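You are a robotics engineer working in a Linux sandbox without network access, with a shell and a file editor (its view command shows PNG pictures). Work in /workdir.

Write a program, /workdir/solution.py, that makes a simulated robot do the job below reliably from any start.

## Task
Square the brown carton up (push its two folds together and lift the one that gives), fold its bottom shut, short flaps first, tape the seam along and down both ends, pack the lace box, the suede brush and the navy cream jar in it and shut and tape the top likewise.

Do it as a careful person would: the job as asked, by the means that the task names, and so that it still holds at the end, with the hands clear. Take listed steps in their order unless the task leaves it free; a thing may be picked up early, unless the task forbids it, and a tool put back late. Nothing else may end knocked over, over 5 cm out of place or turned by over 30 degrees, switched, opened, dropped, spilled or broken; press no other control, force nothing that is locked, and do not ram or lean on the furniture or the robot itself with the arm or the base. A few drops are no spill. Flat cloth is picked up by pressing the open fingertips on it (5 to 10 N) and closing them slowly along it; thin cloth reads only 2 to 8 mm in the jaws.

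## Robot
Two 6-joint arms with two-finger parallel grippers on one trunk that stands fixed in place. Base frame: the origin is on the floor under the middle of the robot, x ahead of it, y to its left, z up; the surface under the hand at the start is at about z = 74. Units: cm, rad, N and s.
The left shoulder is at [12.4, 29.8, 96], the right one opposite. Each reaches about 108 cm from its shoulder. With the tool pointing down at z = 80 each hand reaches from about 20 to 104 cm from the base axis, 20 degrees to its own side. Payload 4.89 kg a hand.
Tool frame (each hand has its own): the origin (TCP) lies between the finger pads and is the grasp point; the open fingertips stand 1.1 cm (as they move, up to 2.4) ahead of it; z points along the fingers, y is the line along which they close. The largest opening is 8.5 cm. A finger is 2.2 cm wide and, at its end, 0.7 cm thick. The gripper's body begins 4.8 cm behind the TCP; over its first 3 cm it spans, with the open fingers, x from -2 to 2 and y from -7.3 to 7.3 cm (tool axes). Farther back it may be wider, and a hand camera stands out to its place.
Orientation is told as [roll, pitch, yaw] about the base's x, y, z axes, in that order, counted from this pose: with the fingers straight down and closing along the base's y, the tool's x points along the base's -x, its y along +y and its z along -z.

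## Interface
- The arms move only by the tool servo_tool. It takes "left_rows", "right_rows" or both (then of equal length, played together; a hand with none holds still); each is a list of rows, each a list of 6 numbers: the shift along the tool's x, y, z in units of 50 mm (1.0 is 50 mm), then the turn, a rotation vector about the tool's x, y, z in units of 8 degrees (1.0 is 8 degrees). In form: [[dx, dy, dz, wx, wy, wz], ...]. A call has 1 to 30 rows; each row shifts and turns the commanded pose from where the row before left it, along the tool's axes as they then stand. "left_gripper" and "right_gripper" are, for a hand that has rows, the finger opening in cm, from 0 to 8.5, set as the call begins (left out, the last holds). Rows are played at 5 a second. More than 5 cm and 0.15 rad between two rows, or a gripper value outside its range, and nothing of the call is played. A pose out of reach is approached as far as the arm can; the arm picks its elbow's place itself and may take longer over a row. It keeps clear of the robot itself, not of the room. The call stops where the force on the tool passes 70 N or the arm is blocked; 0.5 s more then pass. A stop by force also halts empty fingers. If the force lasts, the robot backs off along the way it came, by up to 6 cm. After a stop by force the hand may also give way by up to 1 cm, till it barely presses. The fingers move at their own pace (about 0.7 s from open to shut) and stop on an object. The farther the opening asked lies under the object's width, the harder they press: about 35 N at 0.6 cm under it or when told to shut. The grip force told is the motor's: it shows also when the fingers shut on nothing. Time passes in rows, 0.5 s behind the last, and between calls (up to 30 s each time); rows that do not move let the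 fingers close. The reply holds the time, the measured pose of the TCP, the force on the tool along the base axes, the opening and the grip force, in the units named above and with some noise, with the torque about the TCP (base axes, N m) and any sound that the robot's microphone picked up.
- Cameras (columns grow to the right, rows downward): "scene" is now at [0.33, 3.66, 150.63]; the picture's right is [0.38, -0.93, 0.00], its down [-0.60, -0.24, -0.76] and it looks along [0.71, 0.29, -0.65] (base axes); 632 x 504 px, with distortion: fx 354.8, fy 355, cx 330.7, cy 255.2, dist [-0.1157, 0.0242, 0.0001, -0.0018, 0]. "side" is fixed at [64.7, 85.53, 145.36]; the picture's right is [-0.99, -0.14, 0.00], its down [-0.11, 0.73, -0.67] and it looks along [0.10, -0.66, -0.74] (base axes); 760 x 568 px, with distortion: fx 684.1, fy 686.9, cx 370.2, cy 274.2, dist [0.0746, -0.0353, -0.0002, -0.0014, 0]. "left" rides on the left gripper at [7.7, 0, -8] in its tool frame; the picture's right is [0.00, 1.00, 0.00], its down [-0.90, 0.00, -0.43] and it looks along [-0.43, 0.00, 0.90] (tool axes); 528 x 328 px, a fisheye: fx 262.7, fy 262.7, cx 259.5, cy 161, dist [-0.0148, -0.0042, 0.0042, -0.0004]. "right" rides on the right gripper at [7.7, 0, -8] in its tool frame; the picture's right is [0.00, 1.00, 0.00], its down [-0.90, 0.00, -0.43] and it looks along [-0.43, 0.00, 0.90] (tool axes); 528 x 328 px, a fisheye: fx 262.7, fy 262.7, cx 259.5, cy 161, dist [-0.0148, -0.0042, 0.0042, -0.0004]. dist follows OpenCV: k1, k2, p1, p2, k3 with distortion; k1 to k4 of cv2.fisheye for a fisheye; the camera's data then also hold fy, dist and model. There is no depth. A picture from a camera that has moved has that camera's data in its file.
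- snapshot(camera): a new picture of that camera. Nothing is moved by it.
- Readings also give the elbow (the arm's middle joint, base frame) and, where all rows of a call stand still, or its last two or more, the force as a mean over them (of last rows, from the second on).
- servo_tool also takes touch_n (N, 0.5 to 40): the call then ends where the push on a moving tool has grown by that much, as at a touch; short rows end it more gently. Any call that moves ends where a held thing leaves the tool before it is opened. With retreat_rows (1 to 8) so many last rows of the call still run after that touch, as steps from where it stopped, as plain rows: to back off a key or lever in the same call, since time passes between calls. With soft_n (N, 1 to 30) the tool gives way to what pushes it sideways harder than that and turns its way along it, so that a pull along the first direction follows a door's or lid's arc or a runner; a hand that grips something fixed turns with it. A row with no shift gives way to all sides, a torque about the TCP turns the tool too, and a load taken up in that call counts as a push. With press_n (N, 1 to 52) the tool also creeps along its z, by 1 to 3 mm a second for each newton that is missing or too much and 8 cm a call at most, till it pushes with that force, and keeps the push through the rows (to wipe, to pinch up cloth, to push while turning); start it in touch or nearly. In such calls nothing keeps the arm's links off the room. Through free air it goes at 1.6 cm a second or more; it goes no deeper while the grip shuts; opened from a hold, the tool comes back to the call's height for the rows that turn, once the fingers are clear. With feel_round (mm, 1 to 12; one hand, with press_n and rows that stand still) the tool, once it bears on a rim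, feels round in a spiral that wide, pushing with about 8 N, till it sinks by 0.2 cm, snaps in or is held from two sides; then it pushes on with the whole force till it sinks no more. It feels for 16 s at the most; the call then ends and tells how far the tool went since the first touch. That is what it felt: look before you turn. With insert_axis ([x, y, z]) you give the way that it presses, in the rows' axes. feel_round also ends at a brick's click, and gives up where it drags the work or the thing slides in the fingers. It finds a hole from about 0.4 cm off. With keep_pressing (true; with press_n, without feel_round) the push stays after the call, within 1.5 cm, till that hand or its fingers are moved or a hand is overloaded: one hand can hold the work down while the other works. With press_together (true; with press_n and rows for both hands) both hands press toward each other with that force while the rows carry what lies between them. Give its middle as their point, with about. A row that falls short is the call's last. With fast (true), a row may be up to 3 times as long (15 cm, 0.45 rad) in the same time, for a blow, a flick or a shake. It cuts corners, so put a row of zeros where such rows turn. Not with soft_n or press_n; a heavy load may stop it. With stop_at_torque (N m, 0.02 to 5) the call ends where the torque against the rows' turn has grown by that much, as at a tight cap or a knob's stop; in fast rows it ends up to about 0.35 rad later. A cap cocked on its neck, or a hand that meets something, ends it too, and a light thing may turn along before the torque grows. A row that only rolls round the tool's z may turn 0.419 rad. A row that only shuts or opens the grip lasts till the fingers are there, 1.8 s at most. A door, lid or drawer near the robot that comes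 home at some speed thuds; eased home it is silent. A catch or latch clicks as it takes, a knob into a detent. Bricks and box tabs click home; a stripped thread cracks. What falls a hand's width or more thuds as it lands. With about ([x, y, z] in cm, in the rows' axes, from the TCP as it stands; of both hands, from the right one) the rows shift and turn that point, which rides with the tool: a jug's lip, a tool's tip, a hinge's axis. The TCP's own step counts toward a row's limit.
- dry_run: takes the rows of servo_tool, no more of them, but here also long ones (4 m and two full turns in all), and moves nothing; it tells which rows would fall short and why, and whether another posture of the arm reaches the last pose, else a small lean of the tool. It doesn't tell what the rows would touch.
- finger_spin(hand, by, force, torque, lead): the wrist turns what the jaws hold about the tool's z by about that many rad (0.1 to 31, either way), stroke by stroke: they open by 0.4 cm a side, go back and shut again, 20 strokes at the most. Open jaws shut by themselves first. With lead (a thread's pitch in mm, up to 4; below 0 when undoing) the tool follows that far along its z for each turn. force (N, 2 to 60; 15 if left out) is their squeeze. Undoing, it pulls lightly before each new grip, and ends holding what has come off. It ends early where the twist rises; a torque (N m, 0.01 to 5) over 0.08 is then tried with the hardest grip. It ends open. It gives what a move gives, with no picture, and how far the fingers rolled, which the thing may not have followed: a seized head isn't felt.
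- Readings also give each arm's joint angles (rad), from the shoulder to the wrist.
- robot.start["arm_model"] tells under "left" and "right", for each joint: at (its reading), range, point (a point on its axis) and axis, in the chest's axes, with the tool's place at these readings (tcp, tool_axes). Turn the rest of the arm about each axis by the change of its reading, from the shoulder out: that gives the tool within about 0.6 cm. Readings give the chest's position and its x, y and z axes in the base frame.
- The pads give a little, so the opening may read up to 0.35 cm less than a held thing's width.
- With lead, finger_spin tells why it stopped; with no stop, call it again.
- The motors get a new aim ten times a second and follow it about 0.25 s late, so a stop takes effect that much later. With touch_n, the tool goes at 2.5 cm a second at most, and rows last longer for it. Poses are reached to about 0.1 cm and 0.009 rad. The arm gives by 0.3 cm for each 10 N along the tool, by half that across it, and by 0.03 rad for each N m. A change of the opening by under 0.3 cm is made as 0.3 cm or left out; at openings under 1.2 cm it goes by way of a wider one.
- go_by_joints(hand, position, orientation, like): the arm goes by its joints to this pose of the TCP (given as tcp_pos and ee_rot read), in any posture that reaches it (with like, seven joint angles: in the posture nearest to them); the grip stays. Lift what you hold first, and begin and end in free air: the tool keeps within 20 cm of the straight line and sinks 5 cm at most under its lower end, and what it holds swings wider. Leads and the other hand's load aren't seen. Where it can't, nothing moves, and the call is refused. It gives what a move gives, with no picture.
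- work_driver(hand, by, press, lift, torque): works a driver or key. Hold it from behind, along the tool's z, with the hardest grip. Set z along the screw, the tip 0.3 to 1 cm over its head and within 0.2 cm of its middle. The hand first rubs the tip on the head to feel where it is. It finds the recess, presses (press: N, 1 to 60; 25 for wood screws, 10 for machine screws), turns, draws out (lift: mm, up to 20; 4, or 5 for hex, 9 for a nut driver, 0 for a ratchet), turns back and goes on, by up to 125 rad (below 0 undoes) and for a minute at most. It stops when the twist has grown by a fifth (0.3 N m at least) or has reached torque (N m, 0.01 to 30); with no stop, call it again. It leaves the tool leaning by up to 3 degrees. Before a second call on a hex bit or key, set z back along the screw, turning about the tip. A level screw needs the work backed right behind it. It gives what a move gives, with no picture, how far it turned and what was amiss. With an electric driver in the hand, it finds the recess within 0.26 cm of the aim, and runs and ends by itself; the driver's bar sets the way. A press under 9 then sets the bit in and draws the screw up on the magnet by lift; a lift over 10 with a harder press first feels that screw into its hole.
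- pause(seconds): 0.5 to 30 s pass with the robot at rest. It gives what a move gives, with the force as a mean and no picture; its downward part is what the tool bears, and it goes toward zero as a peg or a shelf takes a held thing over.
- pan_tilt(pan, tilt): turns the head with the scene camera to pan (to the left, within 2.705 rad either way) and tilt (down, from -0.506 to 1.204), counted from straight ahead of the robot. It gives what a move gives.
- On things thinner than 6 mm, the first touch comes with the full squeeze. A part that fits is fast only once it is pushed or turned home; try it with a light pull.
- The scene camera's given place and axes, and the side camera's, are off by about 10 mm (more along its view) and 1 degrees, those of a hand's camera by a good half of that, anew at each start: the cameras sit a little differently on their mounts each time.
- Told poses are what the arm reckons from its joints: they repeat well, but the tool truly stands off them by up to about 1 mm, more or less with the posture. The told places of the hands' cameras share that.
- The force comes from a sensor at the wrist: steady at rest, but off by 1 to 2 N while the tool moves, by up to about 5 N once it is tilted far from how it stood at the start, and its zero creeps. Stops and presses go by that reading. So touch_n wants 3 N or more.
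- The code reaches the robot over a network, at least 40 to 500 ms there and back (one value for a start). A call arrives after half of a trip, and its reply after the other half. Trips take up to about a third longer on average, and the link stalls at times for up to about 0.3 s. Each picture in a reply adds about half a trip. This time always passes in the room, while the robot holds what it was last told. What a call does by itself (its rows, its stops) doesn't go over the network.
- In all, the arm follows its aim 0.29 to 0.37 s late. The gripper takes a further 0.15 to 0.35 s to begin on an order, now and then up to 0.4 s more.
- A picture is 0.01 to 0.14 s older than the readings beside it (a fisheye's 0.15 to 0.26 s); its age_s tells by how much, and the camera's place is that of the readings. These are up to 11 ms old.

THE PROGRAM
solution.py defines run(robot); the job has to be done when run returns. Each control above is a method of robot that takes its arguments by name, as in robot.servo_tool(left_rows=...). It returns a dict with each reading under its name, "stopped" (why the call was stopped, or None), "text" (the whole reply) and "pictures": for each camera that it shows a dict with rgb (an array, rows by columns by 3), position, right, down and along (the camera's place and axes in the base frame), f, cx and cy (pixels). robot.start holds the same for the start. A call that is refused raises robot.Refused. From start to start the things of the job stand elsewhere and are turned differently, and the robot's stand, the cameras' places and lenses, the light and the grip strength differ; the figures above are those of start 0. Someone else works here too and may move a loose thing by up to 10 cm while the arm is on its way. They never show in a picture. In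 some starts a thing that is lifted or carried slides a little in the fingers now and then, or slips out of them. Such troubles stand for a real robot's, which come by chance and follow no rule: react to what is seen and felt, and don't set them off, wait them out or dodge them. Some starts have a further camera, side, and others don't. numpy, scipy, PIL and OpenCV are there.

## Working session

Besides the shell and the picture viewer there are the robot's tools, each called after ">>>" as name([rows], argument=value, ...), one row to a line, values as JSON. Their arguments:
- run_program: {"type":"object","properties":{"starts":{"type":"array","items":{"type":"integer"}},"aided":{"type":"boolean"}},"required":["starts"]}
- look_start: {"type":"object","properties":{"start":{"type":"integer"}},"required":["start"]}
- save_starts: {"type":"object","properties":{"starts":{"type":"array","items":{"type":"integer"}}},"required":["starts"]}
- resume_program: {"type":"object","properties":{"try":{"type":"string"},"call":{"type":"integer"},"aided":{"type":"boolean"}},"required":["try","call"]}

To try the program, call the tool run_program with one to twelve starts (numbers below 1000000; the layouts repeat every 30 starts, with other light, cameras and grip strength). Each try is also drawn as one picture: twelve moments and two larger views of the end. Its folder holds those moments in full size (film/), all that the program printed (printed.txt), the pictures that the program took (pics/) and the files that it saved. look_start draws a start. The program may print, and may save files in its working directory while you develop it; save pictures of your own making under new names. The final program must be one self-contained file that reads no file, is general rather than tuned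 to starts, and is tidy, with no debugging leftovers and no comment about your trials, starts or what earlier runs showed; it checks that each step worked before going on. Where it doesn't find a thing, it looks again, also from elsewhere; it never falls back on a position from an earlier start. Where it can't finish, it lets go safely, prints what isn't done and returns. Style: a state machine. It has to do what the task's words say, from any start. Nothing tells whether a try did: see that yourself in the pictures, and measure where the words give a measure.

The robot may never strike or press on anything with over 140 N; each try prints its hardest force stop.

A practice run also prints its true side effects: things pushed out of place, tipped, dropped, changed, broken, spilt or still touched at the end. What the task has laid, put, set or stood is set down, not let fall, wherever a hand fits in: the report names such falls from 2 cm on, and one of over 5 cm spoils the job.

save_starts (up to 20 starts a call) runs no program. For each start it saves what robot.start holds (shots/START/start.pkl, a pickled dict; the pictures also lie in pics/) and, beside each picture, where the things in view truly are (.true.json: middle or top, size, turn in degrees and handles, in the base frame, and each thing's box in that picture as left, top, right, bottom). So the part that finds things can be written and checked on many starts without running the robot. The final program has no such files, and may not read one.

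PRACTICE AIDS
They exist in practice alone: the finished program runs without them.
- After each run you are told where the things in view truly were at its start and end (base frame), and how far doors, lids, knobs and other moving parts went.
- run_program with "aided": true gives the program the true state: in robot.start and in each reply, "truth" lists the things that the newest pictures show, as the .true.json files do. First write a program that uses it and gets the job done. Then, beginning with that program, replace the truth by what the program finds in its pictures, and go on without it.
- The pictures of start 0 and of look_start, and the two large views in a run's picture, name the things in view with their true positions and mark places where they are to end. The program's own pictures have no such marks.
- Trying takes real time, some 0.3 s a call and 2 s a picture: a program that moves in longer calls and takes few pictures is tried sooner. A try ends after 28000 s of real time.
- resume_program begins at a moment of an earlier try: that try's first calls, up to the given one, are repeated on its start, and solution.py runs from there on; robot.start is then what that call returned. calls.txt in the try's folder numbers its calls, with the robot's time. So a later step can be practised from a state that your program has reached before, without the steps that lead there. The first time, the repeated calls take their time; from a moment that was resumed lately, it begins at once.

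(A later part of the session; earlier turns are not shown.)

>>> run_program(starts=[120,121,122,123,124,125,126,127,128,129,130,131], aided=true)

```text
start 120: the program ran to its end; ended at 924 s after 357 calls; force stops 0; side effects: none; picture: runs/060_start120/film.png
truly, at the start (base frame, cm): brown carton middle [82.3, 37.3, 74.2], turned -108.0 degrees; lace box middle [95.2, 12.1, 75.3], turned 95.0 degrees; brown carton inside top [78.1, 38.7, 82.8], turned -108.0 degrees; suede brush middle [81.3, 3.4, 76.0], turned -2.0 degrees; navy cream jar middle [65.3, 7.6, 76.1], turned 144.0 degrees; brown carton left bottom flap middle [74.8, 43.4, 74.9], turned to 0.0 degrees (shut 90.0, open 0.0); brown carton front bottom flap middle [73.4, 40.2, 74.2], turned to 0.0 degrees (shut 90.0, open 0.0); polishing cloth middle [81.1, -15.9, 76.1], its own corners [[75.2, -8.9, 74.2], [73.0, -18.5, 74.2], [88.2, -16.1, 74.2], [86.5, -4.6, 74.3]], 30% lying open; red tape gun middle [84.0, 65.2, 76.9], turned 9.0 degrees; brown carton left wall middle [83.4, 40.7, 74.9], turned to 2.0 degrees (shut 90.0, open 0.0); brown carton right bottom flap middle [67.5, 20.5, 74.5], turned to -0.0 degrees (shut 90.0, open 0.0); brown carton back bottom flap middle [68.2, 24.0, 75.2], turned to 0.0 degrees (shut 90.0, open 0.0); brown carton right wall middle [76.1, 17.8, 74.5], turned to 2.0 degrees (shut 90.0, open 0.0)
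truly, at the end (base frame, cm): brown carton middle [77.9, 32.5, 79.2], turned -88.0 degrees; lace box middle [71.8, 36.4, 76.0], turned -179.0 degrees; brown carton inside top [69.2, 32.2, 74.8], turned -88.0 degrees; suede brush middle [71.7, 30.4, 76.5], turned 1.0 degrees; navy cream jar middle [64.3, 33.9, 76.6], turned 176.0 degrees; brown carton left top flap middle [68.8, 40.3, 83.3], turned to 98.2 degrees (shut 90.0, open 0.0); brown carton back top flap middle [64.8, 32.6, 84.3], turned to 90.5 degrees (shut 90.0, open 0.0); brown carton left wall middle [68.8, 44.6, 79.2], turned to 91.7 degrees (shut 90.0, open 0.0); brown carton back wall middle [60.5, 32.4, 79.2], turned to 88.3 degrees (shut 90.0, open 0.0); brown cream jar middle [67.4, -43.6, 76.9], turned 0.0 degrees; brown carton front top flap middle [73.6, 32.3, 84.3], turned to 90.3 degrees (shut 90.0, open 0.0); brown carton left bottom flap middle [68.8, 40.3, 74.5], turned to 89.7 degrees (shut 90.0, open 0.0); brown carton back bottom flap middle [64.8, 32.6, 74.2], turned to 90.0 degrees (shut 90.0, open 0.0); brown carton right top flap middle [69.6, 24.6, 83.5], turned to 95.5 degrees (shut 90.0, open 0.0); black cream jar middle [75.2, -43.6, 76.9], turned 0.0 degrees; shine brush middle [71.2, -51.3, 76.8], turned 0.0 degrees
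truly, parts that move: brown carton left bottom flap turns from 90 (shut) to 0 (open) degrees: 0 at the start, 0 to 165.2 on the way, 89.7 at the end; brown carton front bottom flap turns from 90 (shut) to 0 (open) degrees: 0 at the start, -1.5 to 90.4 on the way, 90 at the end; brown carton left wall turns from 90 (shut) to 0 (open) degrees: 2 at the start, 2 to 135 on the way, 91.7 at the end; brown carton right bottom flap turns from 90 (shut) to 0 (open) degrees: -0 at the start, -0 to 163.7 on the way, 89.7 at the end; brown carton back bottom flap turns from 90 (shut) to 0 (open) degrees: 0 at the start, -1 to 90.4 on the way, 90 at the end; brown carton right wall turns from 90 (shut) to 0 (open) degrees: 2 at the start, 2 to 92.1 on the way, 91.7 at the end; brown carton back wall turns from 90 (shut) to 0 (open) degrees: 178 at the start, 45 to 178 on the way, 88.3 at the end; brown carton back top flap turns from 90 (shut) to 0 (open) degrees: 0 at the start, 0 to 90.5 on the way, 90.5 at the end

start 121: the program ran to its end; ended at 991 s after 384 calls; force stops 0; side effects: none; picture: runs/060_start121/film.png
truly, at the start (base frame, cm): brown carton middle [82.3, 36.0, 74.2], turned -90.0 degrees; lace box middle [98.7, -0.7, 75.4], turned 54.0 degrees; brown carton inside top [77.9, 36.0, 82.8], turned -90.0 degrees; suede brush middle [83.8, 0.2, 76.0], turned -24.0 degrees; navy cream jar middle [72.3, 1.3, 76.1], turned -90.0 degrees; brown carton left bottom flap middle [73.3, 39.5, 74.9], turned to 0.0 degrees (shut 90.0, open 0.0); brown carton front bottom flap middle [72.9, 36.0, 74.2], turned to 0.0 degrees (shut 90.0, open 0.0); brown carton left wall middle [82.3, 39.5, 74.9], turned to 2.0 degrees (shut 90.0,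 open 0.0); brown carton back bottom flap middle [72.9, 19.0, 75.2], turned to 0.0 degrees (shut 90.0, open 0.0); brown carton right bottom flap middle [73.3, 15.5, 74.5], turned to -0.0 degrees (shut 90.0, open 0.0); brown carton back wall middle [82.3, 19.0, 75.2], turned to 178.0 degrees (shut 90.0, open 0.0); brown carton left top flap middle [91.3, 39.5, 74.9], turned to 0.0 degrees (shut 90.0, open 0.0); brown carton front top flap middle [91.7, 36.0, 74.2], turned to 0.0 degrees (shut 90.0, open 0.0); red tape gun middle [87.2, 57.4, 76.9], turned 10.0 degrees; brown carton back top flap middle [91.7, 19.0, 75.2], turned to 0.0 degrees (shut 90.0, open 0.0)
truly, at the end (base frame, cm): brown carton middle [82.4, 27.8, 79.2], turned -89.0 degrees; lace box middle [76.0, 31.6, 76.0], turned -179.0 degrees; brown carton inside top [73.7, 27.6, 74.8], turned -89.0 degrees; suede brush middle [75.9, 25.7, 76.5], turned 1.0 degrees; navy cream jar middle [68.3, 29.3, 76.6], turned 63.0 degrees; brown carton left top flap middle [73.4, 35.7, 83.3], turned to 98.6 degrees (shut 90.0, open 0.0); brown carton back top flap middle [69.3, 28.0, 84.3], turned to 90.5 degrees (shut 90.0, open 0.0); brown carton left wall middle [73.4, 40.0, 79.2], turned to 91.5 degrees (shut 90.0, open 0.0); brown carton back wall middle [65.0, 27.9, 79.2], turned to 88.5 degrees (shut 90.0, open 0.0); brown cream jar middle [72.4, -48.6, 76.9], turned 0.0 degrees; brown carton left bottom flap middle [73.4, 35.7, 74.5], turned to 89.7 degrees (shut 90.0, open 0.0)
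truly, parts that move: brown carton left bottom flap turns from 90 (shut) to 0 (open) degrees: 0 at the start, 0 to 166.9 on the way, 89.7 at the end; brown carton front bottom flap turns from 90 (shut) to 0 (open) degrees: 0 at the start, -1.5 to 90.5 on the way, 90 at the end; brown carton left wall turns from 90 (shut) to 0 (open) degrees: 2 at the start, 2 to 135 on the way, 91.5 at the end; brown carton back bottom flap turns from 90 (shut) to 0 (open) degrees: 0 at the start, -1.3 to 90.5 on the way, 90 at the end; brown carton right bottom flap turns from 90 (shut) to 0 (open) degrees: -0 at the start, -0 to 163.7 on the way, 89.7 at the end; brown carton back wall turns from 90 (shut) to 0 (open) degrees: 178 at the start, 45 to 178 on the way, 88.5 at the end; brown carton left top flap turns from 90 (shut) to 0 (open) degrees: 0 at the start, 0 to 168 on the way, 98.6 at the end; brown carton front top flap turns from 90 (shut) to 0 (open) degrees: 0 at the start, -1.7 to 90.5 on the way, 90.3 at the end

start 122: the program ran to its end; ended at 1027 s after 396 calls; force stops 0; side effects: none; picture: runs/060_start122/film.png
truly, at the start (base frame, cm): brown carton middle [85.6, 36.5, 74.2], turned -98.0 degrees; lace box middle [97.9, -2.3, 75.4], turned -88.0 degrees; brown carton inside top [81.2, 37.1, 82.8], turned -98.0 degrees; suede brush middle [87.3, -2.8, 76.1], turned 102.0 degrees; navy cream jar middle [75.1, 4.9, 76.1], turned -8.0 degrees; brown carton left bottom flap middle [77.2, 41.2, 74.9], turned to 0.0 degrees (shut 90.0, open 0.0); brown carton front bottom flap middle [76.3, 37.8, 74.2], turned to 0.0 degrees (shut 90.0, open 0.0); brown carton back bottom flap middle [74.0, 20.9, 75.2], turned to 0.0 degrees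 (shut 90.0, open 0.0); brown carton left wall middle [86.1, 40.0, 74.9], turned to 2.0 degrees (shut 90.0, open 0.0)
truly, at the end (base frame, cm): brown carton middle [82.9, 27.2, 79.2], turned -89.0 degrees; lace box middle [76.7, 30.5, 76.0], turned 0.0 degrees; brown carton inside top [74.3, 27.0, 74.8], turned -89.0 degrees; suede brush middle [76.7, 25.0, 76.5], turned -180.0 degrees; navy cream jar middle [69.3, 28.7, 76.6], turned 48.0 degrees; brown carton left top flap middle [74.0, 35.1, 83.3], turned to 98.1 degrees (shut 90.0, open 0.0); brown carton back top flap middle [69.9, 27.4, 84.3], turned to 90.5 degrees (shut 90.0, open 0.0); brown carton left wall middle [74.0, 39.4, 79.2], turned to 91.4 degrees (shut 90.0, open 0.0); brown carton back wall middle [65.6, 27.3, 79.2], turned to 88.6 degrees (shut 90.0, open 0.0); brown cream jar middle [72.4, -48.6, 76.9], turned 0.0 degrees
truly, parts that move: brown carton left bottom flap turns from 90 (shut) to 0 (open) degrees: 0 at the start, 0 to 167.2 on the way, 89.7 at the end; brown carton front bottom flap turns from 90 (shut) to 0 (open) degrees: 0 at the start, -1.5 to 90.5 on the way, 90 at the end; brown carton back bottom flap turns from 90 (shut) to 0 (open) degrees: 0 at the start, -1.5 to 90.6 on the way, 90 at the end; brown carton left wall turns from 90 (shut) to 0 (open) degrees: 2 at the start, 2 to 135 on the way, 91.4 at the end; brown carton right bottom flap turns from 90 (shut) to 0 (open) degrees: -0 at the start, -0 to 164.2 on the way, 89.7 at the end; brown carton back wall turns from 90 (shut) to 0 (open) degrees: 178 at the start, 45 to 178 on the way, 88.6 at the end; brown carton back top flap turns from 90 (shut) to 0 (open) degrees: 0 at the start, -0.1 to 90.5 on the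 way, 90.5 at the end; brown carton front top flap turns from 90 (shut) to 0 (open) degrees: 0 at the start, -1.8 to 90.5 on the way, 90.3 at the end

start 123: the program ran to its end; ended at 909 s after 376 calls; force stops 0; side effects: none; picture: runs/060_start123/film.png
truly, at the start (base frame, cm): brown carton middle [82.3, 36.0, 74.2], turned -90.0 degrees; lace box middle [94.8, -1.2, 75.4], turned 107.0 degrees; brown carton inside top [77.9, 36.0, 82.8], turned -90.0 degrees; suede brush middle [83.3, 1.3, 76.0], turned -2.0 degrees; navy cream jar middle [70.8, -0.4, 76.1], turned 89.0 degrees; brown carton left bottom flap middle [73.3, 39.5, 74.9], turned to 0.0 degrees (shut 90.0, open 0.0); brown carton front bottom flap middle [72.9, 36.0, 74.2], turned to 0.0 degrees (shut 90.0, open 0.0); polishing cloth middle [86.1, -20.9, 76.1], its own corners [[80.2, -13.9, 74.2], [78.0, -23.5, 74.2], [93.2, -21.1, 74.2], [91.5, -9.6, 74.3]], 30% lying open; brown carton left wall middle [82.3, 39.5, 74.9], turned to 2.0 degrees (shut 90.0, open 0.0); brown carton right bottom flap middle [73.3, 15.5, 74.5], turned to -0.0 degrees (shut 90.0, open 0.0); brown carton back bottom flap middle [72.9, 19.0, 75.2], turned to 0.0 degrees (shut 90.0, open 0.0)
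truly, at the end (base frame, cm): brown carton middle [82.4, 27.5, 79.2], turned -89.0 degrees; lace box middle [76.1, 31.3, 76.0], turned -179.0 degrees; brown carton inside top [73.8, 27.3, 74.8], turned -89.0 degrees; suede brush middle [76.1, 25.3, 76.5], turned 1.0 degrees; navy cream jar middle [68.5, 29.1, 76.6], turned 172.0 degrees; brown carton left top flap middle [73.5, 35.4, 83.3], turned to 97.9 degrees (shut 90.0, open 0.0); brown carton back top flap middle [69.4, 27.5, 84.3], turned to 90.5 degrees (shut 90.0, open 0.0); brown carton left wall middle [73.5, 39.6, 79.2], turned to 91.0 degrees (shut 90.0, open 0.0); brown carton back wall middle [65.1, 27.4, 79.2], turned to 89.0 degrees (shut 90.0, open 0.0); brown cream jar middle [72.4, -48.6, 76.9], turned 0.0 degrees; brown carton left bottom flap middle [73.5, 35.3, 74.5], turned to 89.7 degrees (shut 90.0, open 0.0)
truly, parts that move: brown carton left bottom flap turns from 90 (shut) to 0 (open) degrees: 0 at the start, 0 to 165.2 on the way, 89.7 at the end; brown carton front bottom flap turns from 90 (shut) to 0 (open) degrees: 0 at the start, -1.5 to 90.5 on the way, 90 at the end; brown carton left wall turns from 90 (shut) to 0 (open) degrees: 2 at the start, 2 to 135 on the way, 91 at the end; brown carton right bottom flap turns from 90 (shut) to 0 (open) degrees: -0 at the start, -0 to 164.8 on the way, 89.7 at the end; brown carton back bottom flap turns from 90 (shut) to 0 (open) degrees: 0 at the start, -1.3 to 90.6 on the way, 90 at the end; brown carton back wall turns from 90 (shut) to 0 (open) degrees: 178 at the start, 45 to 178 on the way, 89 at the end; brown carton back top flap turns from 90 (shut) to 0 (open) degrees: 0 at the start, 0 to 90.6 on the way, 90.5 at the end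; brown carton front top flap turns from 90 (shut) to 0 (open) degrees: 0 at the start, -1.8 to 90.5 on the way, 90.4 at the end

start 124: the program ran to its end; ended at 892 s after 339 calls; force stops 0; side effects: none; picture: runs/060_start124/film.png
truly, at the start (base frame, cm): brown carton middle [76.0, 32.6, 74.2], turned -89.0 degrees; lace box middle [99.0, 9.0, 75.3], turned -53.0 degrees; brown carton inside top [71.5, 32.5, 82.8], turned -89.0 degrees; suede brush middle [82.1, 1.3, 76.0], turned -9.0 degrees; navy cream jar middle [69.9, -0.4, 76.1], turned 156.0 degrees; brown carton left bottom flap middle [66.9, 35.9, 74.9], turned to 0.0 degrees (shut 90.0, open 0.0); brown carton front bottom flap middle [66.6, 32.4, 74.2], turned to 0.0 degrees (shut 90.0, open 0.0); brown carton right bottom flap middle [67.4, 11.9, 74.5], turned to -0.0 degrees (shut 90.0, open 0.0); polishing cloth middle [86.1, -20.9, 76.1], its own corners [[80.2, -13.9, 74.2], [78.0, -23.5, 74.2], [93.2, -21.1, 74.2], [91.5, -9.6, 74.3]], 30% lying open; brown carton back bottom flap middle [66.9, 15.4, 75.2], turned to 0.0 degrees (shut 90.0, open 0.0); brown carton back wall middle [76.3, 15.6, 75.2], turned to 178.0 degrees (shut 90.0, open 0.0); brown carton left wall middle [75.9, 36.1, 74.9], turned to 2.0 degrees (shut 90.0, open 0.0); brown cream jar middle [72.4, -48.6, 76.9], turned 0.0 degrees
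truly, at the end (base frame, cm): brown carton middle [82.6, 27.9, 79.2], turned -88.0 degrees; lace box middle [76.4, 31.6, 76.0], turned 2.0 degrees; brown carton inside top [74.0, 27.7, 74.8], turned -88.0 degrees; suede brush middle [76.1, 25.6, 76.5], turned 1.0 degrees; navy cream jar middle [68.7, 29.2, 76.6], turned -175.0 degrees; brown carton left top flap middle [73.6, 35.8, 83.3], turned to 98.5 degrees (shut 90.0, open 0.0); brown carton back top flap middle [69.6, 28.0, 84.3], turned to 90.5 degrees (shut 90.0, open 0.0); brown carton left wall middle [73.5, 40.1, 79.2], turned to 91.5 degrees (shut 90.0, open 0.0); brown carton back wall middle [65.3, 27.8, 79.2], turned to 88.5 degrees (shut 90.0, open 0.0); brown cream jar middle [72.4, -48.6, 76.9], turned 0.0 degrees; brown carton left bottom flap middle [73.6, 35.7, 74.5], turned to 89.7 degrees (shut 90.0, open 0.0)
truly, parts that move: brown carton left bottom flap turns from 90 (shut) to 0 (open) degrees: 0 at the start, 0 to 165.6 on the way, 89.7 at the end; brown carton front bottom flap turns from 90 (shut) to 0 (open) degrees: 0 at the start, -1.5 to 90.5 on the way, 90 at the end; brown carton right bottom flap turns from 90 (shut) to 0 (open) degrees: -0 at the start, -0 to 165.4 on the way, 89.7 at the end; brown carton back bottom flap turns from 90 (shut) to 0 (open) degrees: 0 at the start, -1.5 to 90.5 on the way, 90 at the end; brown carton back wall turns from 90 (shut) to 0 (open) degrees: 178 at the start, 45 to 178 on the way, 88.5 at the end; brown carton left wall turns from 90 (shut) to 0 (open) degrees: 2 at the start, 2 to 135 on the way, 91.5 at the end; brown carton back top flap turns from 90 (shut) to 0 (open) degrees: 0 at the start, -0.3 to 90.5 on the way, 90.5 at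 the end; brown carton front top flap turns from 90 (shut) to 0 (open) degrees: 0 at the start, -1.9 to 90.5 on the way, 90.4 at the end

start 125: the program ran to its end; ended at 1032 s after 366 calls; force stops 0; side effects: none; picture: runs/060_start125/film.png
truly, at the start (base frame, cm): brown carton middle [76.7, 35.5, 74.2], turned -62.0 degrees; lace box middle [100.8, 3.9, 75.3], turned 35.0 degrees; brown carton inside top [72.8, 33.4, 82.8], turned -62.0 degrees; suede brush middle [89.1, 6.2, 76.0], turned 18.0 degrees; navy cream jar middle [72.8, -0.7, 76.1], turned -126.0 degrees; brown carton left bottom flap middle [67.1, 34.4, 74.9], turned to 0.0 degrees (shut 90.0, open 0.0); brown carton right bottom flap middle [78.3, 13.2, 74.5], turned to -0.0 degrees (shut 90.0, open 0.0); brown carton front bottom flap middle [68.4, 31.1, 74.2], turned to 0.0 degrees (shut 90.0, open 0.0); brown carton back bottom flap middle [76.3, 16.1, 75.2], turned to 0.0 degrees (shut 90.0, open 0.0); polishing cloth middle [86.1, -20.9, 76.1], its own corners [[80.2, -13.9, 74.2], [78.0, -23.5, 74.2], [93.2, -21.1, 74.2], [91.5, -9.6, 74.3]], 30% lying open; brown carton left wall middle [75.1, 38.6, 74.9], turned to 2.0 degrees (shut 90.0, open 0.0); brown carton back wall middle [84.6, 20.5, 75.2], turned to 178.0 degrees (shut 90.0, open 0.0); brown carton left top flap middle [83.1, 42.8, 74.9], turned to 0.0 degrees (shut 90.0, open 0.0)
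truly, at the end (base frame, cm): brown carton middle [82.6, 27.7, 79.2], turned -88.0 degrees; lace box middle [76.4, 31.7, 76.0], turned -179.0 degrees; brown carton inside top [73.9, 27.5, 74.8], turned -88.0 degrees; suede brush middle [76.3, 25.7, 76.5], turned 1.0 degrees; navy cream jar middle [69.1, 29.2, 76.6], turned -82.0 degrees; brown carton left top flap middle [73.6, 35.6, 83.3], turned to 98.8 degrees (shut 90.0, open 0.0); brown carton back top flap middle [69.6, 27.8, 84.3], turned to 90.5 degrees (shut 90.0, open 0.0); brown carton left wall middle [73.6, 39.9, 79.2], turned to 91.6 degrees (shut 90.0, open 0.0); brown carton back wall middle [65.2, 27.7, 79.2], turned to 88.4 degrees (shut 90.0, open 0.0); brown cream jar middle [72.4, -48.6, 76.9], turned 0.0 degrees; brown carton left bottom flap middle [73.6, 35.6, 74.5], turned to 89.7 degrees (shut 90.0, open 0.0)
truly, parts that move: brown carton left bottom flap turns from 90 (shut) to 0 (open) degrees: 0 at the start, 0 to 167 on the way, 89.7 at the end; brown carton right bottom flap turns from 90 (shut) to 0 (open) degrees: -0 at the start, -0 to 163.4 on the way, 89.7 at the end; brown carton front bottom flap turns from 90 (shut) to 0 (open) degrees: 0 at the start, -1.5 to 90.5 on the way, 90 at the end; brown carton back bottom flap turns from 90 (shut) to 0 (open) degrees: 0 at the start, -1.3 to 90.5 on the way, 90 at the end; brown carton left wall turns from 90 (shut) to 0 (open) degrees: 2 at the start, 2 to 135 on the way, 91.6 at the end; brown carton back wall turns from 90 (shut) to 0 (open) degrees: 178 at the start, 45 to 178 on the way, 88.4 at the end; brown carton left top flap turns from 90 (shut) to 0 (open) degrees: 0 at the start, 0 to 167.9 on the way, 98.8 at the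 end; brown carton back top flap turns from 90 (shut) to 0 (open) degrees: 0 at the start, -0.1 to 90.5 on the way, 90.5 at the end

start 126: the program ran to its end; ended at 872 s after 345 calls; force stops 0; side effects: none; picture: runs/060_start126/film.png
truly, at the start (base frame, cm): brown carton middle [77.3, 36.0, 74.2], turned -90.0 degrees; lace box middle [93.6, 0.6, 75.4], turned 112.0 degrees; brown carton inside top [72.9, 36.0, 82.8], turned -90.0 degrees; suede brush middle [79.8, 2.4, 76.0], turned 34.0 degrees; navy cream jar middle [63.6, -1.4, 76.1], turned -18.0 degrees; brown carton left bottom flap middle [68.3, 39.5, 74.9], turned to 0.0 degrees (shut 90.0, open 0.0); brown carton front bottom flap middle [67.9, 36.0, 74.2], turned to 0.0 degrees (shut 90.0, open 0.0); brown carton right bottom flap middle [68.3, 15.5, 74.5], turned to -0.0 degrees (shut 90.0, open 0.0); polishing cloth middle [81.1, -20.9, 76.1], its own corners [[75.2, -13.9, 74.2], [73.0, -23.5, 74.2], [88.2, -21.1, 74.2], [86.5, -9.6, 74.3]], 30% lying open; brown carton left wall middle [77.3, 39.5, 74.9], turned to 2.0 degrees (shut 90.0, open 0.0); brown carton back bottom flap middle [67.9, 19.0, 75.2], turned to 0.0 degrees (shut 90.0, open 0.0); brown carton back wall middle [77.3, 19.0, 75.2], turned to 178.0 degrees (shut 90.0, open 0.0); red tape gun middle [82.2, 57.4, 76.9], turned 10.0 degrees
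truly, at the end (base frame, cm): brown carton middle [77.8, 29.6, 79.2], turned -88.0 degrees; lace box middle [71.0, 33.4, 76.0], turned -179.0 degrees; brown carton inside top [69.1, 29.4, 74.8], turned -88.0 degrees; suede brush middle [71.4, 27.5, 76.5], turned 1.0 degrees; navy cream jar middle [63.8, 31.2, 76.6], turned 10.0 degrees; brown carton left top flap middle [68.7, 37.5, 83.3], turned to 98.6 degrees (shut 90.0, open 0.0); brown carton back top flap middle [64.7, 29.7, 84.3], turned to 90.5 degrees (shut 90.0, open 0.0); brown carton left wall middle [68.7, 41.8, 79.2], turned to 91.3 degrees (shut 90.0, open 0.0); brown carton back wall middle [60.4, 29.6, 79.2], turned to 88.7 degrees (shut 90.0, open 0.0); brown cream jar middle [67.4, -48.6, 76.9], turned 0.0 degrees; brown carton left bottom flap middle [68.7, 37.5, 74.5], turned to 89.7 degrees (shut 90.0, open 0.0); brown carton front top flap middle [73.4, 29.5, 84.3], turned to 90.4 degrees (shut 90.0, open 0.0); brown carton back bottom flap middle [64.7, 29.7, 74.2], turned to 90.0 degrees (shut 90.0, open 0.0); brown carton right top flap middle [69.4, 21.7, 83.5], turned to 96.0 degrees (shut 90.0, open 0.0); black cream jar middle [75.2, -48.6, 76.9], turned 0.0 degrees
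truly, parts that move: brown carton left bottom flap turns from 90 (shut) to 0 (open) degrees: 0 at the start, 0 to 166.3 on the way, 89.7 at the end; brown carton front bottom flap turns from 90 (shut) to 0 (open) degrees: 0 at the start, 0 to 90.5 on the way, 90 at the end; brown carton right bottom flap turns from 90 (shut) to 0 (open) degrees: -0 at the start, -0 to 163.1 on the way, 89.7 at the end; brown carton left wall turns from 90 (shut) to 0 (open) degrees: 2 at the start, 2 to 135 on the way, 91.3 at the end; brown carton back bottom flap turns from 90 (shut) to 0 (open) degrees: 0 at the start, 0 to 90.5 on the way, 90 at the end; brown carton back wall turns from 90 (shut) to 0 (open) degrees: 178 at the start, 45 to 178 on the way, 88.7 at the end; brown carton back top flap turns from 90 (shut) to 0 (open) degrees: 0 at the start, -0.2 to 90.6 on the way, 90.5 at the end; brown carton front top flap turns from 90 (shut) to 0 (open) degrees: 0 at the start, -1.7 to 90.5 on the way, 90.4 at the end

start 127: the program ran to its end; ended at 1033 s after 391 calls; force stops 0; side effects: none; picture: runs/060_start127/film.png
truly, at the start (base frame, cm): brown carton middle [84.6, 35.2, 74.2], turned -93.0 degrees; lace box middle [104.8, 4.1, 75.3], turned -177.0 degrees; brown carton inside top [80.2, 35.4, 82.8], turned -93.0 degrees; suede brush middle [88.3, 0.3, 76.0], turned 3.0 degrees; navy cream jar middle [77.2, 3.2, 76.1], turned -24.0 degrees; brown carton left bottom flap middle [75.8, 39.2, 74.9], turned to 0.0 degrees (shut 90.0, open 0.0); brown carton front bottom flap middle [75.3, 35.7, 74.2], turned to 0.0 degrees (shut 90.0, open 0.0); brown carton left wall middle [84.8, 38.7, 74.9], turned to 2.0 degrees (shut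 90.0, open 0.0); brown carton back bottom flap middle [74.3, 18.8, 75.2], turned to 0.0 degrees (shut 90.0, open 0.0); brown carton right bottom flap middle [74.5, 15.2, 74.5], turned to -0.0 degrees (shut 90.0, open 0.0)
truly, at the end (base frame, cm): brown carton middle [87.7, 22.4, 79.2], turned -89.0 degrees; lace box middle [81.3, 26.1, 76.0], turned -179.0 degrees; brown carton inside top [79.0, 22.1, 74.8], turned -89.0 degrees; suede brush middle [81.4, 20.2, 76.5], turned 1.0 degrees; navy cream jar middle [73.8, 23.9, 76.6], turned 64.0 degrees
truly, parts that move: brown carton left bottom flap turns from 90 (shut) to 0 (open) degrees: 0 at the start, 0 to 167.7 on the way, 89.7 at the end; brown carton front bottom flap turns from 90 (shut) to 0 (open) degrees: 0 at the start, -1.5 to 90.4 on the way, 90 at the end; brown carton left wall turns from 90 (shut) to 0 (open) degrees: 2 at the start, 2 to 135 on the way, 91.6 at the end; brown carton back bottom flap turns from 90 (shut) to 0 (open) degrees: 0 at the start, -1.1 to 90.5 on the way, 90 at the end; brown carton right bottom flap turns from 90 (shut) to 0 (open) degrees: -0 at the start, -0 to 164.5 on the way, 89.7 at the end; brown carton back wall turns from 90 (shut) to 0 (open) degrees: 178 at the start, 45 to 178 on the way, 88.4 at the end; brown carton back top flap turns from 90 (shut) to 0 (open) degrees: 0 at the start, 0 to 90.5 on the way, 90.5 at the end; brown carton front top flap turns from 90 (shut) to 0 (open) degrees: 0 at the start, -1.8 to 90.5 on the way, 90.4 at the end

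start 128: the program ran to its end; ended at 1029 s after 358 calls; force stops 0; side effects: none; picture: runs/060_start128/film.png
truly, at the start (base frame, cm): brown carton middle [82.3, 36.0, 74.2], turned -90.0 degrees; lace box middle [99.9, 2.7, 75.3], turned 168.0 degrees; brown carton inside top [77.9, 36.0, 82.8], turned -90.0 degrees; suede brush middle [80.0, 1.8, 76.0], turned -154.0 degrees; navy cream jar middle [70.7, -2.7, 76.2], turned 80.0 degrees; brown carton right bottom flap middle [73.3, 15.5, 74.5], turned to -0.0 degrees (shut 90.0, open 0.0); brown carton left bottom flap middle [73.3, 39.5, 74.9], turned to 0.0 degrees (shut 90.0, open 0.0); brown carton back bottom flap middle [72.9, 19.0, 75.2], turned to 0.0 degrees (shut 90.0, open 0.0); brown carton front bottom flap middle [72.9, 36.0, 74.2], turned to 0.0 degrees (shut 90.0, open 0.0); polishing cloth middle [86.1, -20.9, 76.1], its own corners [[80.2, -13.9, 74.2], [78.0, -23.5, 74.2], [93.2, -21.1, 74.2], [91.5, -9.6, 74.3]], 30% lying open
truly, at the end (base frame, cm): brown carton middle [82.9, 27.9, 79.2], turned -88.0 degrees; lace box middle [76.6, 31.8, 76.0], turned -177.0 degrees; brown carton inside top [74.2, 27.6, 74.8], turned -88.0 degrees; suede brush middle [76.6, 25.8, 76.5], turned -178.0 degrees; navy cream jar middle [69.3, 29.1, 76.6], turned 112.0 degrees; brown carton left top flap middle [73.7, 35.7, 83.3], turned to 98.5 degrees (shut 90.0, open 0.0); brown carton back top flap middle [69.8, 27.9, 84.3], turned to 90.5 degrees (shut 90.0, open 0.0); brown carton left wall middle [73.7, 40.0, 79.2], turned to 91.8 degrees (shut 90.0, open 0.0); brown carton back wall middle [65.5, 27.7, 79.2], turned to 88.2 degrees (shut 90.0, open 0.0);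 brown cream jar middle [72.4, -48.6, 76.9], turned 0.0 degrees; brown carton left bottom flap middle [73.7, 35.7, 74.5], turned to 89.7 degrees (shut 90.0, open 0.0)
truly, parts that move: brown carton right bottom flap turns from 90 (shut) to 0 (open) degrees: -0 at the start, -0 to 164.1 on the way, 89.7 at the end; brown carton left bottom flap turns from 90 (shut) to 0 (open) degrees: 0 at the start, 0 to 166.5 on the way, 89.7 at the end; brown carton back bottom flap turns from 90 (shut) to 0 (open) degrees: 0 at the start, 0 to 90.5 on the way, 90 at the end; brown carton front bottom flap turns from 90 (shut) to 0 (open) degrees: 0 at the start, 0 to 90.5 on the way, 90 at the end; brown carton back wall turns from 90 (shut) to 0 (open) degrees: 178 at the start, 45 to 178 on the way, 88.2 at the end; brown carton back top flap turns from 90 (shut) to 0 (open) degrees: 0 at the start, 0 to 90.5 on the way, 90.5 at the end; brown carton left wall turns from 90 (shut) to 0 (open) degrees: 2 at the start, 2 to 135 on the way, 91.8 at the end; brown carton front top flap turns from 90 (shut) to 0 (open) degrees: 0 at the start, -1.9 to 90.5 on the way, 90.3 at the end

start 129: the program ran to its end; ended at 840 s after 298 calls; force stops 0; side effects: none; picture: runs/060_start129/film.png
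truly, at the start (base frame, cm): lace box middle [98.3, 6.7, 75.3], turned -159.0 degrees; brown carton inside top [82.3, 38.1, 82.8], turned -85.0 degrees; suede brush middle [86.1, 2.3, 76.0], turned -98.0 degrees; navy cream jar middle [73.9, 2.9, 76.1], turned 39.0 degrees; brown carton left bottom flap middle [77.5, 41.2, 74.9], turned to 0.0 degrees (shut 90.0, open 0.0); brown carton front bottom flap middle [77.4, 37.7, 74.2], turned to 0.0 degrees (shut 90.0, open 0.0); brown carton left wall middle [86.4, 42.0, 74.9], turned to 2.0 degrees (shut 90.0, open 0.0); brown carton back bottom flap middle [78.8, 20.8, 75.2], turned to 0.0 degrees (shut 90.0, open 0.0); brown carton left top flap middle [95.4, 42.7, 74.9], turned to 0.0 degrees (shut 90.0, open 0.0); brown carton right bottom flap middle [79.4, 17.3, 74.5], turned to -0.0 degrees (shut 90.0, open 0.0); brown carton front top flap middle [96.1, 39.2, 74.2], turned to 0.0 degrees (shut 90.0, open 0.0); brown carton back wall middle [88.1, 21.5, 75.2], turned to 178.0 degrees (shut 90.0, open 0.0)
truly, at the end (base frame, cm): brown carton middle [88.3, 22.0, 79.2], turned -89.0 degrees; lace box middle [81.8, 26.1, 76.0], turned -180.0 degrees; brown carton inside top [79.6, 21.9, 74.8], turned -89.0 degrees; suede brush middle [81.9, 20.1, 76.6], turned 1.0 degrees; navy cream jar middle [106.0, 19.6, 76.1], turned -156.0 degrees; brown carton left top flap middle [79.5, 34.3, 88.2], turned to 0.0 degrees (shut 90.0, open 0.0); brown carton back top flap middle [71.0, 22.2, 88.6], turned to 0.8 degrees (shut 90.0, open 0.0)
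truly, parts that move: brown carton left bottom flap turns from 90 (shut) to 0 (open) degrees: 0 at the start, 0 to 166.3 on the way, 90 at the end; brown carton front bottom flap turns from 90 (shut) to 0 (open) degrees: 0 at the start, 0 to 90.4 on the way, 90.3 at the end; brown carton left wall turns from 90 (shut) to 0 (open) degrees: 2 at the start, 2 to 135 on the way, 91.4 at the end; brown carton back bottom flap turns from 90 (shut) to 0 (open) degrees: 0 at the start, 0 to 90.5 on the way, 90.1 at the end; brown carton left top flap turns from 90 (shut) to 0 (open) degrees: 0 at the start, 0 to 0 on the way, 0 at the end; brown carton right bottom flap turns from 90 (shut) to 0 (open) degrees: -0 at the start, -0 to 163.9 on the way, 90 at the end; brown carton front top flap turns from 90 (shut) to 0 (open) degrees: 0 at the start, -1.8 to 1 on the way, 0.4 at the end; brown carton back wall turns from 90 (shut) to 0 (open) degrees: 178 at the start, 45 to 178 on the way, 88.6 at the end

start 130: the program ran to its end; ended at 970 s after 368 calls; force stops 0; side effects: none; picture: runs/060_start130/film.png
truly, at the start (base frame, cm): brown carton middle [81.1, 35.4, 74.2], turned -105.0 degrees; lace box middle [93.4, 0.5, 75.4], turned 130.0 degrees; brown carton inside top [76.8, 36.6, 82.8], turned -105.0 degrees; suede brush middle [81.7, -1.8, 76.1], turned -157.0 degrees; navy cream jar middle [71.7, 2.8, 76.1], turned -104.0 degrees; brown carton left bottom flap middle [73.4, 41.2, 74.9], turned to 0.0 degrees (shut 90.0, open 0.0); brown carton front bottom flap middle [72.1, 37.9, 74.2], turned to 0.0 degrees (shut 90.0, open 0.0); brown carton back bottom flap middle [67.5, 21.5, 75.2], turned to 0.0 degrees (shut 90.0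, open 0.0); brown carton right bottom flap middle [67.0, 18.0, 74.5], turned to -0.0 degrees (shut 90.0, open 0.0); brown carton left wall middle [82.0, 38.8, 74.9], turned to 2.0 degrees (shut 90.0, open 0.0); brown carton back wall middle [76.6, 19.0, 75.2], turned to 178.0 degrees (shut 90.0, open 0.0)
truly, at the end (base frame, cm): brown carton middle [82.8, 27.5, 79.2], turned -88.0 degrees; lace box middle [76.5, 31.0, 76.0], turned -178.0 degrees; brown carton inside top [74.2, 27.1, 74.8], turned -88.0 degrees; suede brush middle [76.6, 25.2, 76.5], turned -178.0 degrees; navy cream jar middle [69.1, 28.7, 76.6], turned -90.0 degrees; brown carton left top flap middle [73.7, 35.3, 83.3], turned to 98.4 degrees (shut 90.0, open 0.0); brown carton left wall middle [73.7, 39.6, 79.2], turned to 91.8 degrees (shut 90.0, open 0.0); brown carton back top flap middle [69.8, 27.5, 84.3], turned to 90.4 degrees (shut 90.0, open 0.0); brown carton back wall middle [65.5, 27.3, 79.2], turned to 88.2 degrees (shut 90.0, open 0.0); brown cream jar middle [72.4, -48.6, 76.9], turned 0.0 degrees
truly, parts that move: brown carton left bottom flap turns from 90 (shut) to 0 (open) degrees: 0 at the start, 0 to 167.2 on the way, 89.7 at the end; brown carton front bottom flap turns from 90 (shut) to 0 (open) degrees: 0 at the start, -1.5 to 90.4 on the way, 90 at the end; brown carton back bottom flap turns from 90 (shut) to 0 (open) degrees: 0 at the start, -1.5 to 90.5 on the way, 90 at the end; brown carton right bottom flap turns from 90 (shut) to 0 (open) degrees: -0 at the start, -0 to 163.4 on the way, 89.7 at the end; brown carton left wall turns from 90 (shut) to 0 (open) degrees: 2 at the start, 2 to 135 on the way, 91.8 at the end; brown carton back wall turns from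 90 (shut) to 0 (open) degrees: 178 at the start, 45 to 178 on the way, 88.2 at the end; brown carton back top flap turns from 90 (shut) to 0 (open) degrees: 0 at the start, -0.1 to 90.5 on the way, 90.4 at the end; brown carton front top flap turns from 90 (shut) to 0 (open) degrees: 0 at the start, -2 to 90.4 on the way, 90.3 at the end

start 131: the program ran to its end; ended at 844 s after 347 calls; force stops 0; side effects: none; picture: runs/060_start131/film.png
truly, at the start (base frame, cm): brown carton middle [80.9, 38.4, 74.2], turned -92.0 degrees; lace box middle [98.2, 5.4, 75.4], turned -124.0 degrees; brown carton inside top [76.5, 38.6, 82.8], turned -92.0 degrees; suede brush middle [85.7, 2.2, 76.1], turned -70.0 degrees; navy cream jar middle [73.8, 6.8, 76.1], turned 59.0 degrees; brown carton left bottom flap middle [72.1, 42.3, 74.9], turned to 0.0 degrees (shut 90.0, open 0.0); brown carton front bottom flap middle [71.6, 38.8, 74.2], turned to 0.0 degrees (shut 90.0, open 0.0); brown carton left wall middle [81.1, 41.9, 74.9], turned to 2.0 degrees (shut 90.0, open 0.0); brown carton back bottom flap middle [70.9, 21.8, 75.2], turned to 0.0 degrees (shut 90.0, open 0.0); polishing cloth middle [81.1, -15.9, 76.1], its own corners [[75.2, -8.9, 74.2], [73.0, -18.5, 74.2], [88.2, -16.1, 74.2], [86.5, -4.6, 74.3]], 30% lying open; brown carton right bottom flap middle [71.2, 18.3, 74.5], turned to -0.0 degrees (shut 90.0, open 0.0); brown carton back wall middle [80.3, 21.4, 75.2], turned to 178.0 degrees (shut 90.0, open 0.0); brown carton left top flap middle [90.1, 41.6, 74.9], turned to 0.0 degrees (shut 90.0, open 0.0); brown carton front top flap middle [90.3, 38.1, 74.2], turned to 0.0 degrees (shut 90.0, open 0.0); red tape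 gun middle [84.2, 65.7, 76.9], turned 17.0 degrees
truly, at the end (base frame, cm): brown carton middle [77.7, 31.6, 79.2], turned -88.0 degrees; lace box middle [71.0, 35.4, 76.0], turned -179.0 degrees; brown carton inside top [69.0, 31.3, 74.8], turned -88.0 degrees; suede brush middle [71.4, 29.5, 76.5], turned 1.0 degrees; navy cream jar middle [63.7, 33.1, 76.6], turned 87.0 degrees; brown carton left top flap middle [68.6, 39.5, 83.4], turned to 97.3 degrees (shut 90.0, open 0.0); brown carton back top flap middle [64.6, 31.7, 84.3], turned to 90.4 degrees (shut 90.0, open 0.0); brown carton left wall middle [68.6, 43.8, 79.2], turned to 91.7 degrees (shut 90.0, open 0.0); brown carton back wall middle [60.3, 31.6, 79.2], turned to 88.3 degrees (shut 90.0, open 0.0); brown cream jar middle [67.4, -43.6, 76.9], turned 0.0 degrees; brown carton front top flap middle [73.4, 31.5, 84.3], turned to 90.3 degrees (shut 90.0, open 0.0); brown carton left bottom flap middle [68.6, 39.5, 74.5], turned to 89.7 degrees (shut 90.0, open 0.0); brown carton back bottom flap middle [64.6, 31.7, 74.2], turned to 90.0 degrees (shut 90.0, open 0.0); black cream jar middle [75.2, -43.6, 76.9], turned 0.0 degrees; brown carton right top flap middle [69.4, 23.7, 83.6], turned to 94.9 degrees (shut 90.0, open 0.0); shine brush middle [71.2, -51.3, 76.8], turned 0.0 degrees
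truly, parts that move: brown carton left bottom flap turns from 90 (shut) to 0 (open) degrees: 0 at the start, 0 to 167.7 on the way, 89.7 at the end; brown carton front bottom flap turns from 90 (shut) to 0 (open) degrees: 0 at the start, -1.5 to 90.4 on the way, 90 at the end; brown carton left wall turns from 90 (shut) to 0 (open) degrees: 2 at the start, 2 to 135 on the way, 91.7 at the end; brown carton back bottom flap turns from 90 (shut) to 0 (open) degrees: 0 at the start, -1.3 to 90.5 on the way, 90 at the end; brown carton right bottom flap turns from 90 (shut) to 0 (open) degrees: -0 at the start, -0 to 163.3 on the way, 89.7 at the end; brown carton back wall turns from 90 (shut) to 0 (open) degrees: 178 at the start, 45 to 178 on the way, 88.3 at the end; brown carton left top flap turns from 90 (shut) to 0 (open) degrees: 0 at the start, 0 to 167.4 on the way, 97.3 at the end; brown carton front top flap turns from 90 (shut) to 0 (open) degrees: 0 at the start, -1.8 to 90.4 on the way, 90.3 at the end
```

```bash
cd /workdir; for r in runs/060_*; do echo "== $r"; grep -v '^\[' $r/log.txt | cut -c1-150; done; grep -n "pack" runs/060_start129/log.txt | cut -c1-100
```

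```text
== runs/060_start120
All done.
== runs/060_start121
gather: the navy cream jar has slipped out of the fingers
All done.
== runs/060_start122
All done.
== runs/060_start123
pack: the navy cream jar is no longer where it was
All done.
== runs/060_start124
All done.
== runs/060_start125
All done.
== runs/060_start126
All done.
== runs/060_start127
All done.
== runs/060_start128
All done.
== runs/060_start129
gather: the suede brush has slipped out of the fingers
pack: the navy cream jar is not in the fingers
pack: there is no way to take the navy cream jar
pack: there is no way to take the navy cream jar
pack: there is no way to take the navy cream jar
pack: there is no way to take the navy cream jar
pack: there is no way to take the navy cream jar
pack: there is no way to take the navy cream jar
pack: there is no way to take the navy cream jar
Not done: pack the lace box, pack the suede brush, pack the navy cream jar, fold the top shut, tape the top
== runs/060_start130
All done.
== runs/060_start131
All done.
21:[224 t617 cpu45] pack top open (79.4,22.2,0.0) bbf90 btf1 bw89 fbf90 ftf0 lbf94 ltf0 lw91 rbf93 r
22:[241 t678 cpu53] pack top open (79.8,22.4,0.7) bbf90 btf1 bw89 fbf90 ftf0 lbf90 ltf0 lw91 rbf93 r
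23:[256 t728 cpu56] pack top open (79.7,22.4,0.7) bbf90 btf1 bw89 fbf90 ftf0 lbf90 ltf0 lw91 rbf90 r
24:pack: the navy cream jar is not in the fingers
25:[267 t756 cpu59] pack top open (79.8,22.4,0.7) bbf90 btf1 bw89 fbf90 ftf0 lbf90 ltf0 lw91 rbf90 r
26:pack: there is no way to take the navy cream jar
27:[273 t773 cpu66] pack top open (79.8,22.4,0.7) bbf90 btf1 bw89 fbf90 ftf0 lbf90 ltf0 lw91 rbf90 r
28:pack: there is no way to take the navy cream jar
29:[277 t783 cpu70] pack top open (79.7,22.4,0.7) bbf90 btf1 bw89 fbf90 ftf0 lbf90 ltf0 lw91 rbf90 r
30:pack: there is no way to take the navy cream jar
31:[281 t793 cpu74] pack top open (79.8,22.4,0.7) bbf90 btf1 bw89 fbf90 ftf0 lbf90 ltf0 lw91 rbf90 r
32:pack: there is no way to take the navy cream jar
33:[285 t803 cpu78] pack top open (79.7,22.4,0.7) bbf90 btf1 bw89 fbf90 ftf0 lbf90 ltf0 lw91 rbf90 r
34:pack: there is no way to take the navy cream jar
35:[289 t813 cpu81] pack top open (79.8,22.4,0.7) bbf90 btf1 bw89 fbf90 ftf0 lbf90 ltf0 lw91 rbf90 r
36:pack: there is no way to take the navy cream jar
37:[293 t823 cpu85] pack top open (79.7,22.4,0.7) bbf90 btf1 bw89 fbf90 ftf0 lbf90 ltf0 lw91 rbf90 r
38:pack: there is no way to take the navy cream jar
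40:Not done: pack the lace box, pack the suede brush, pack the navy cream jar, fold the top shut, ta
```

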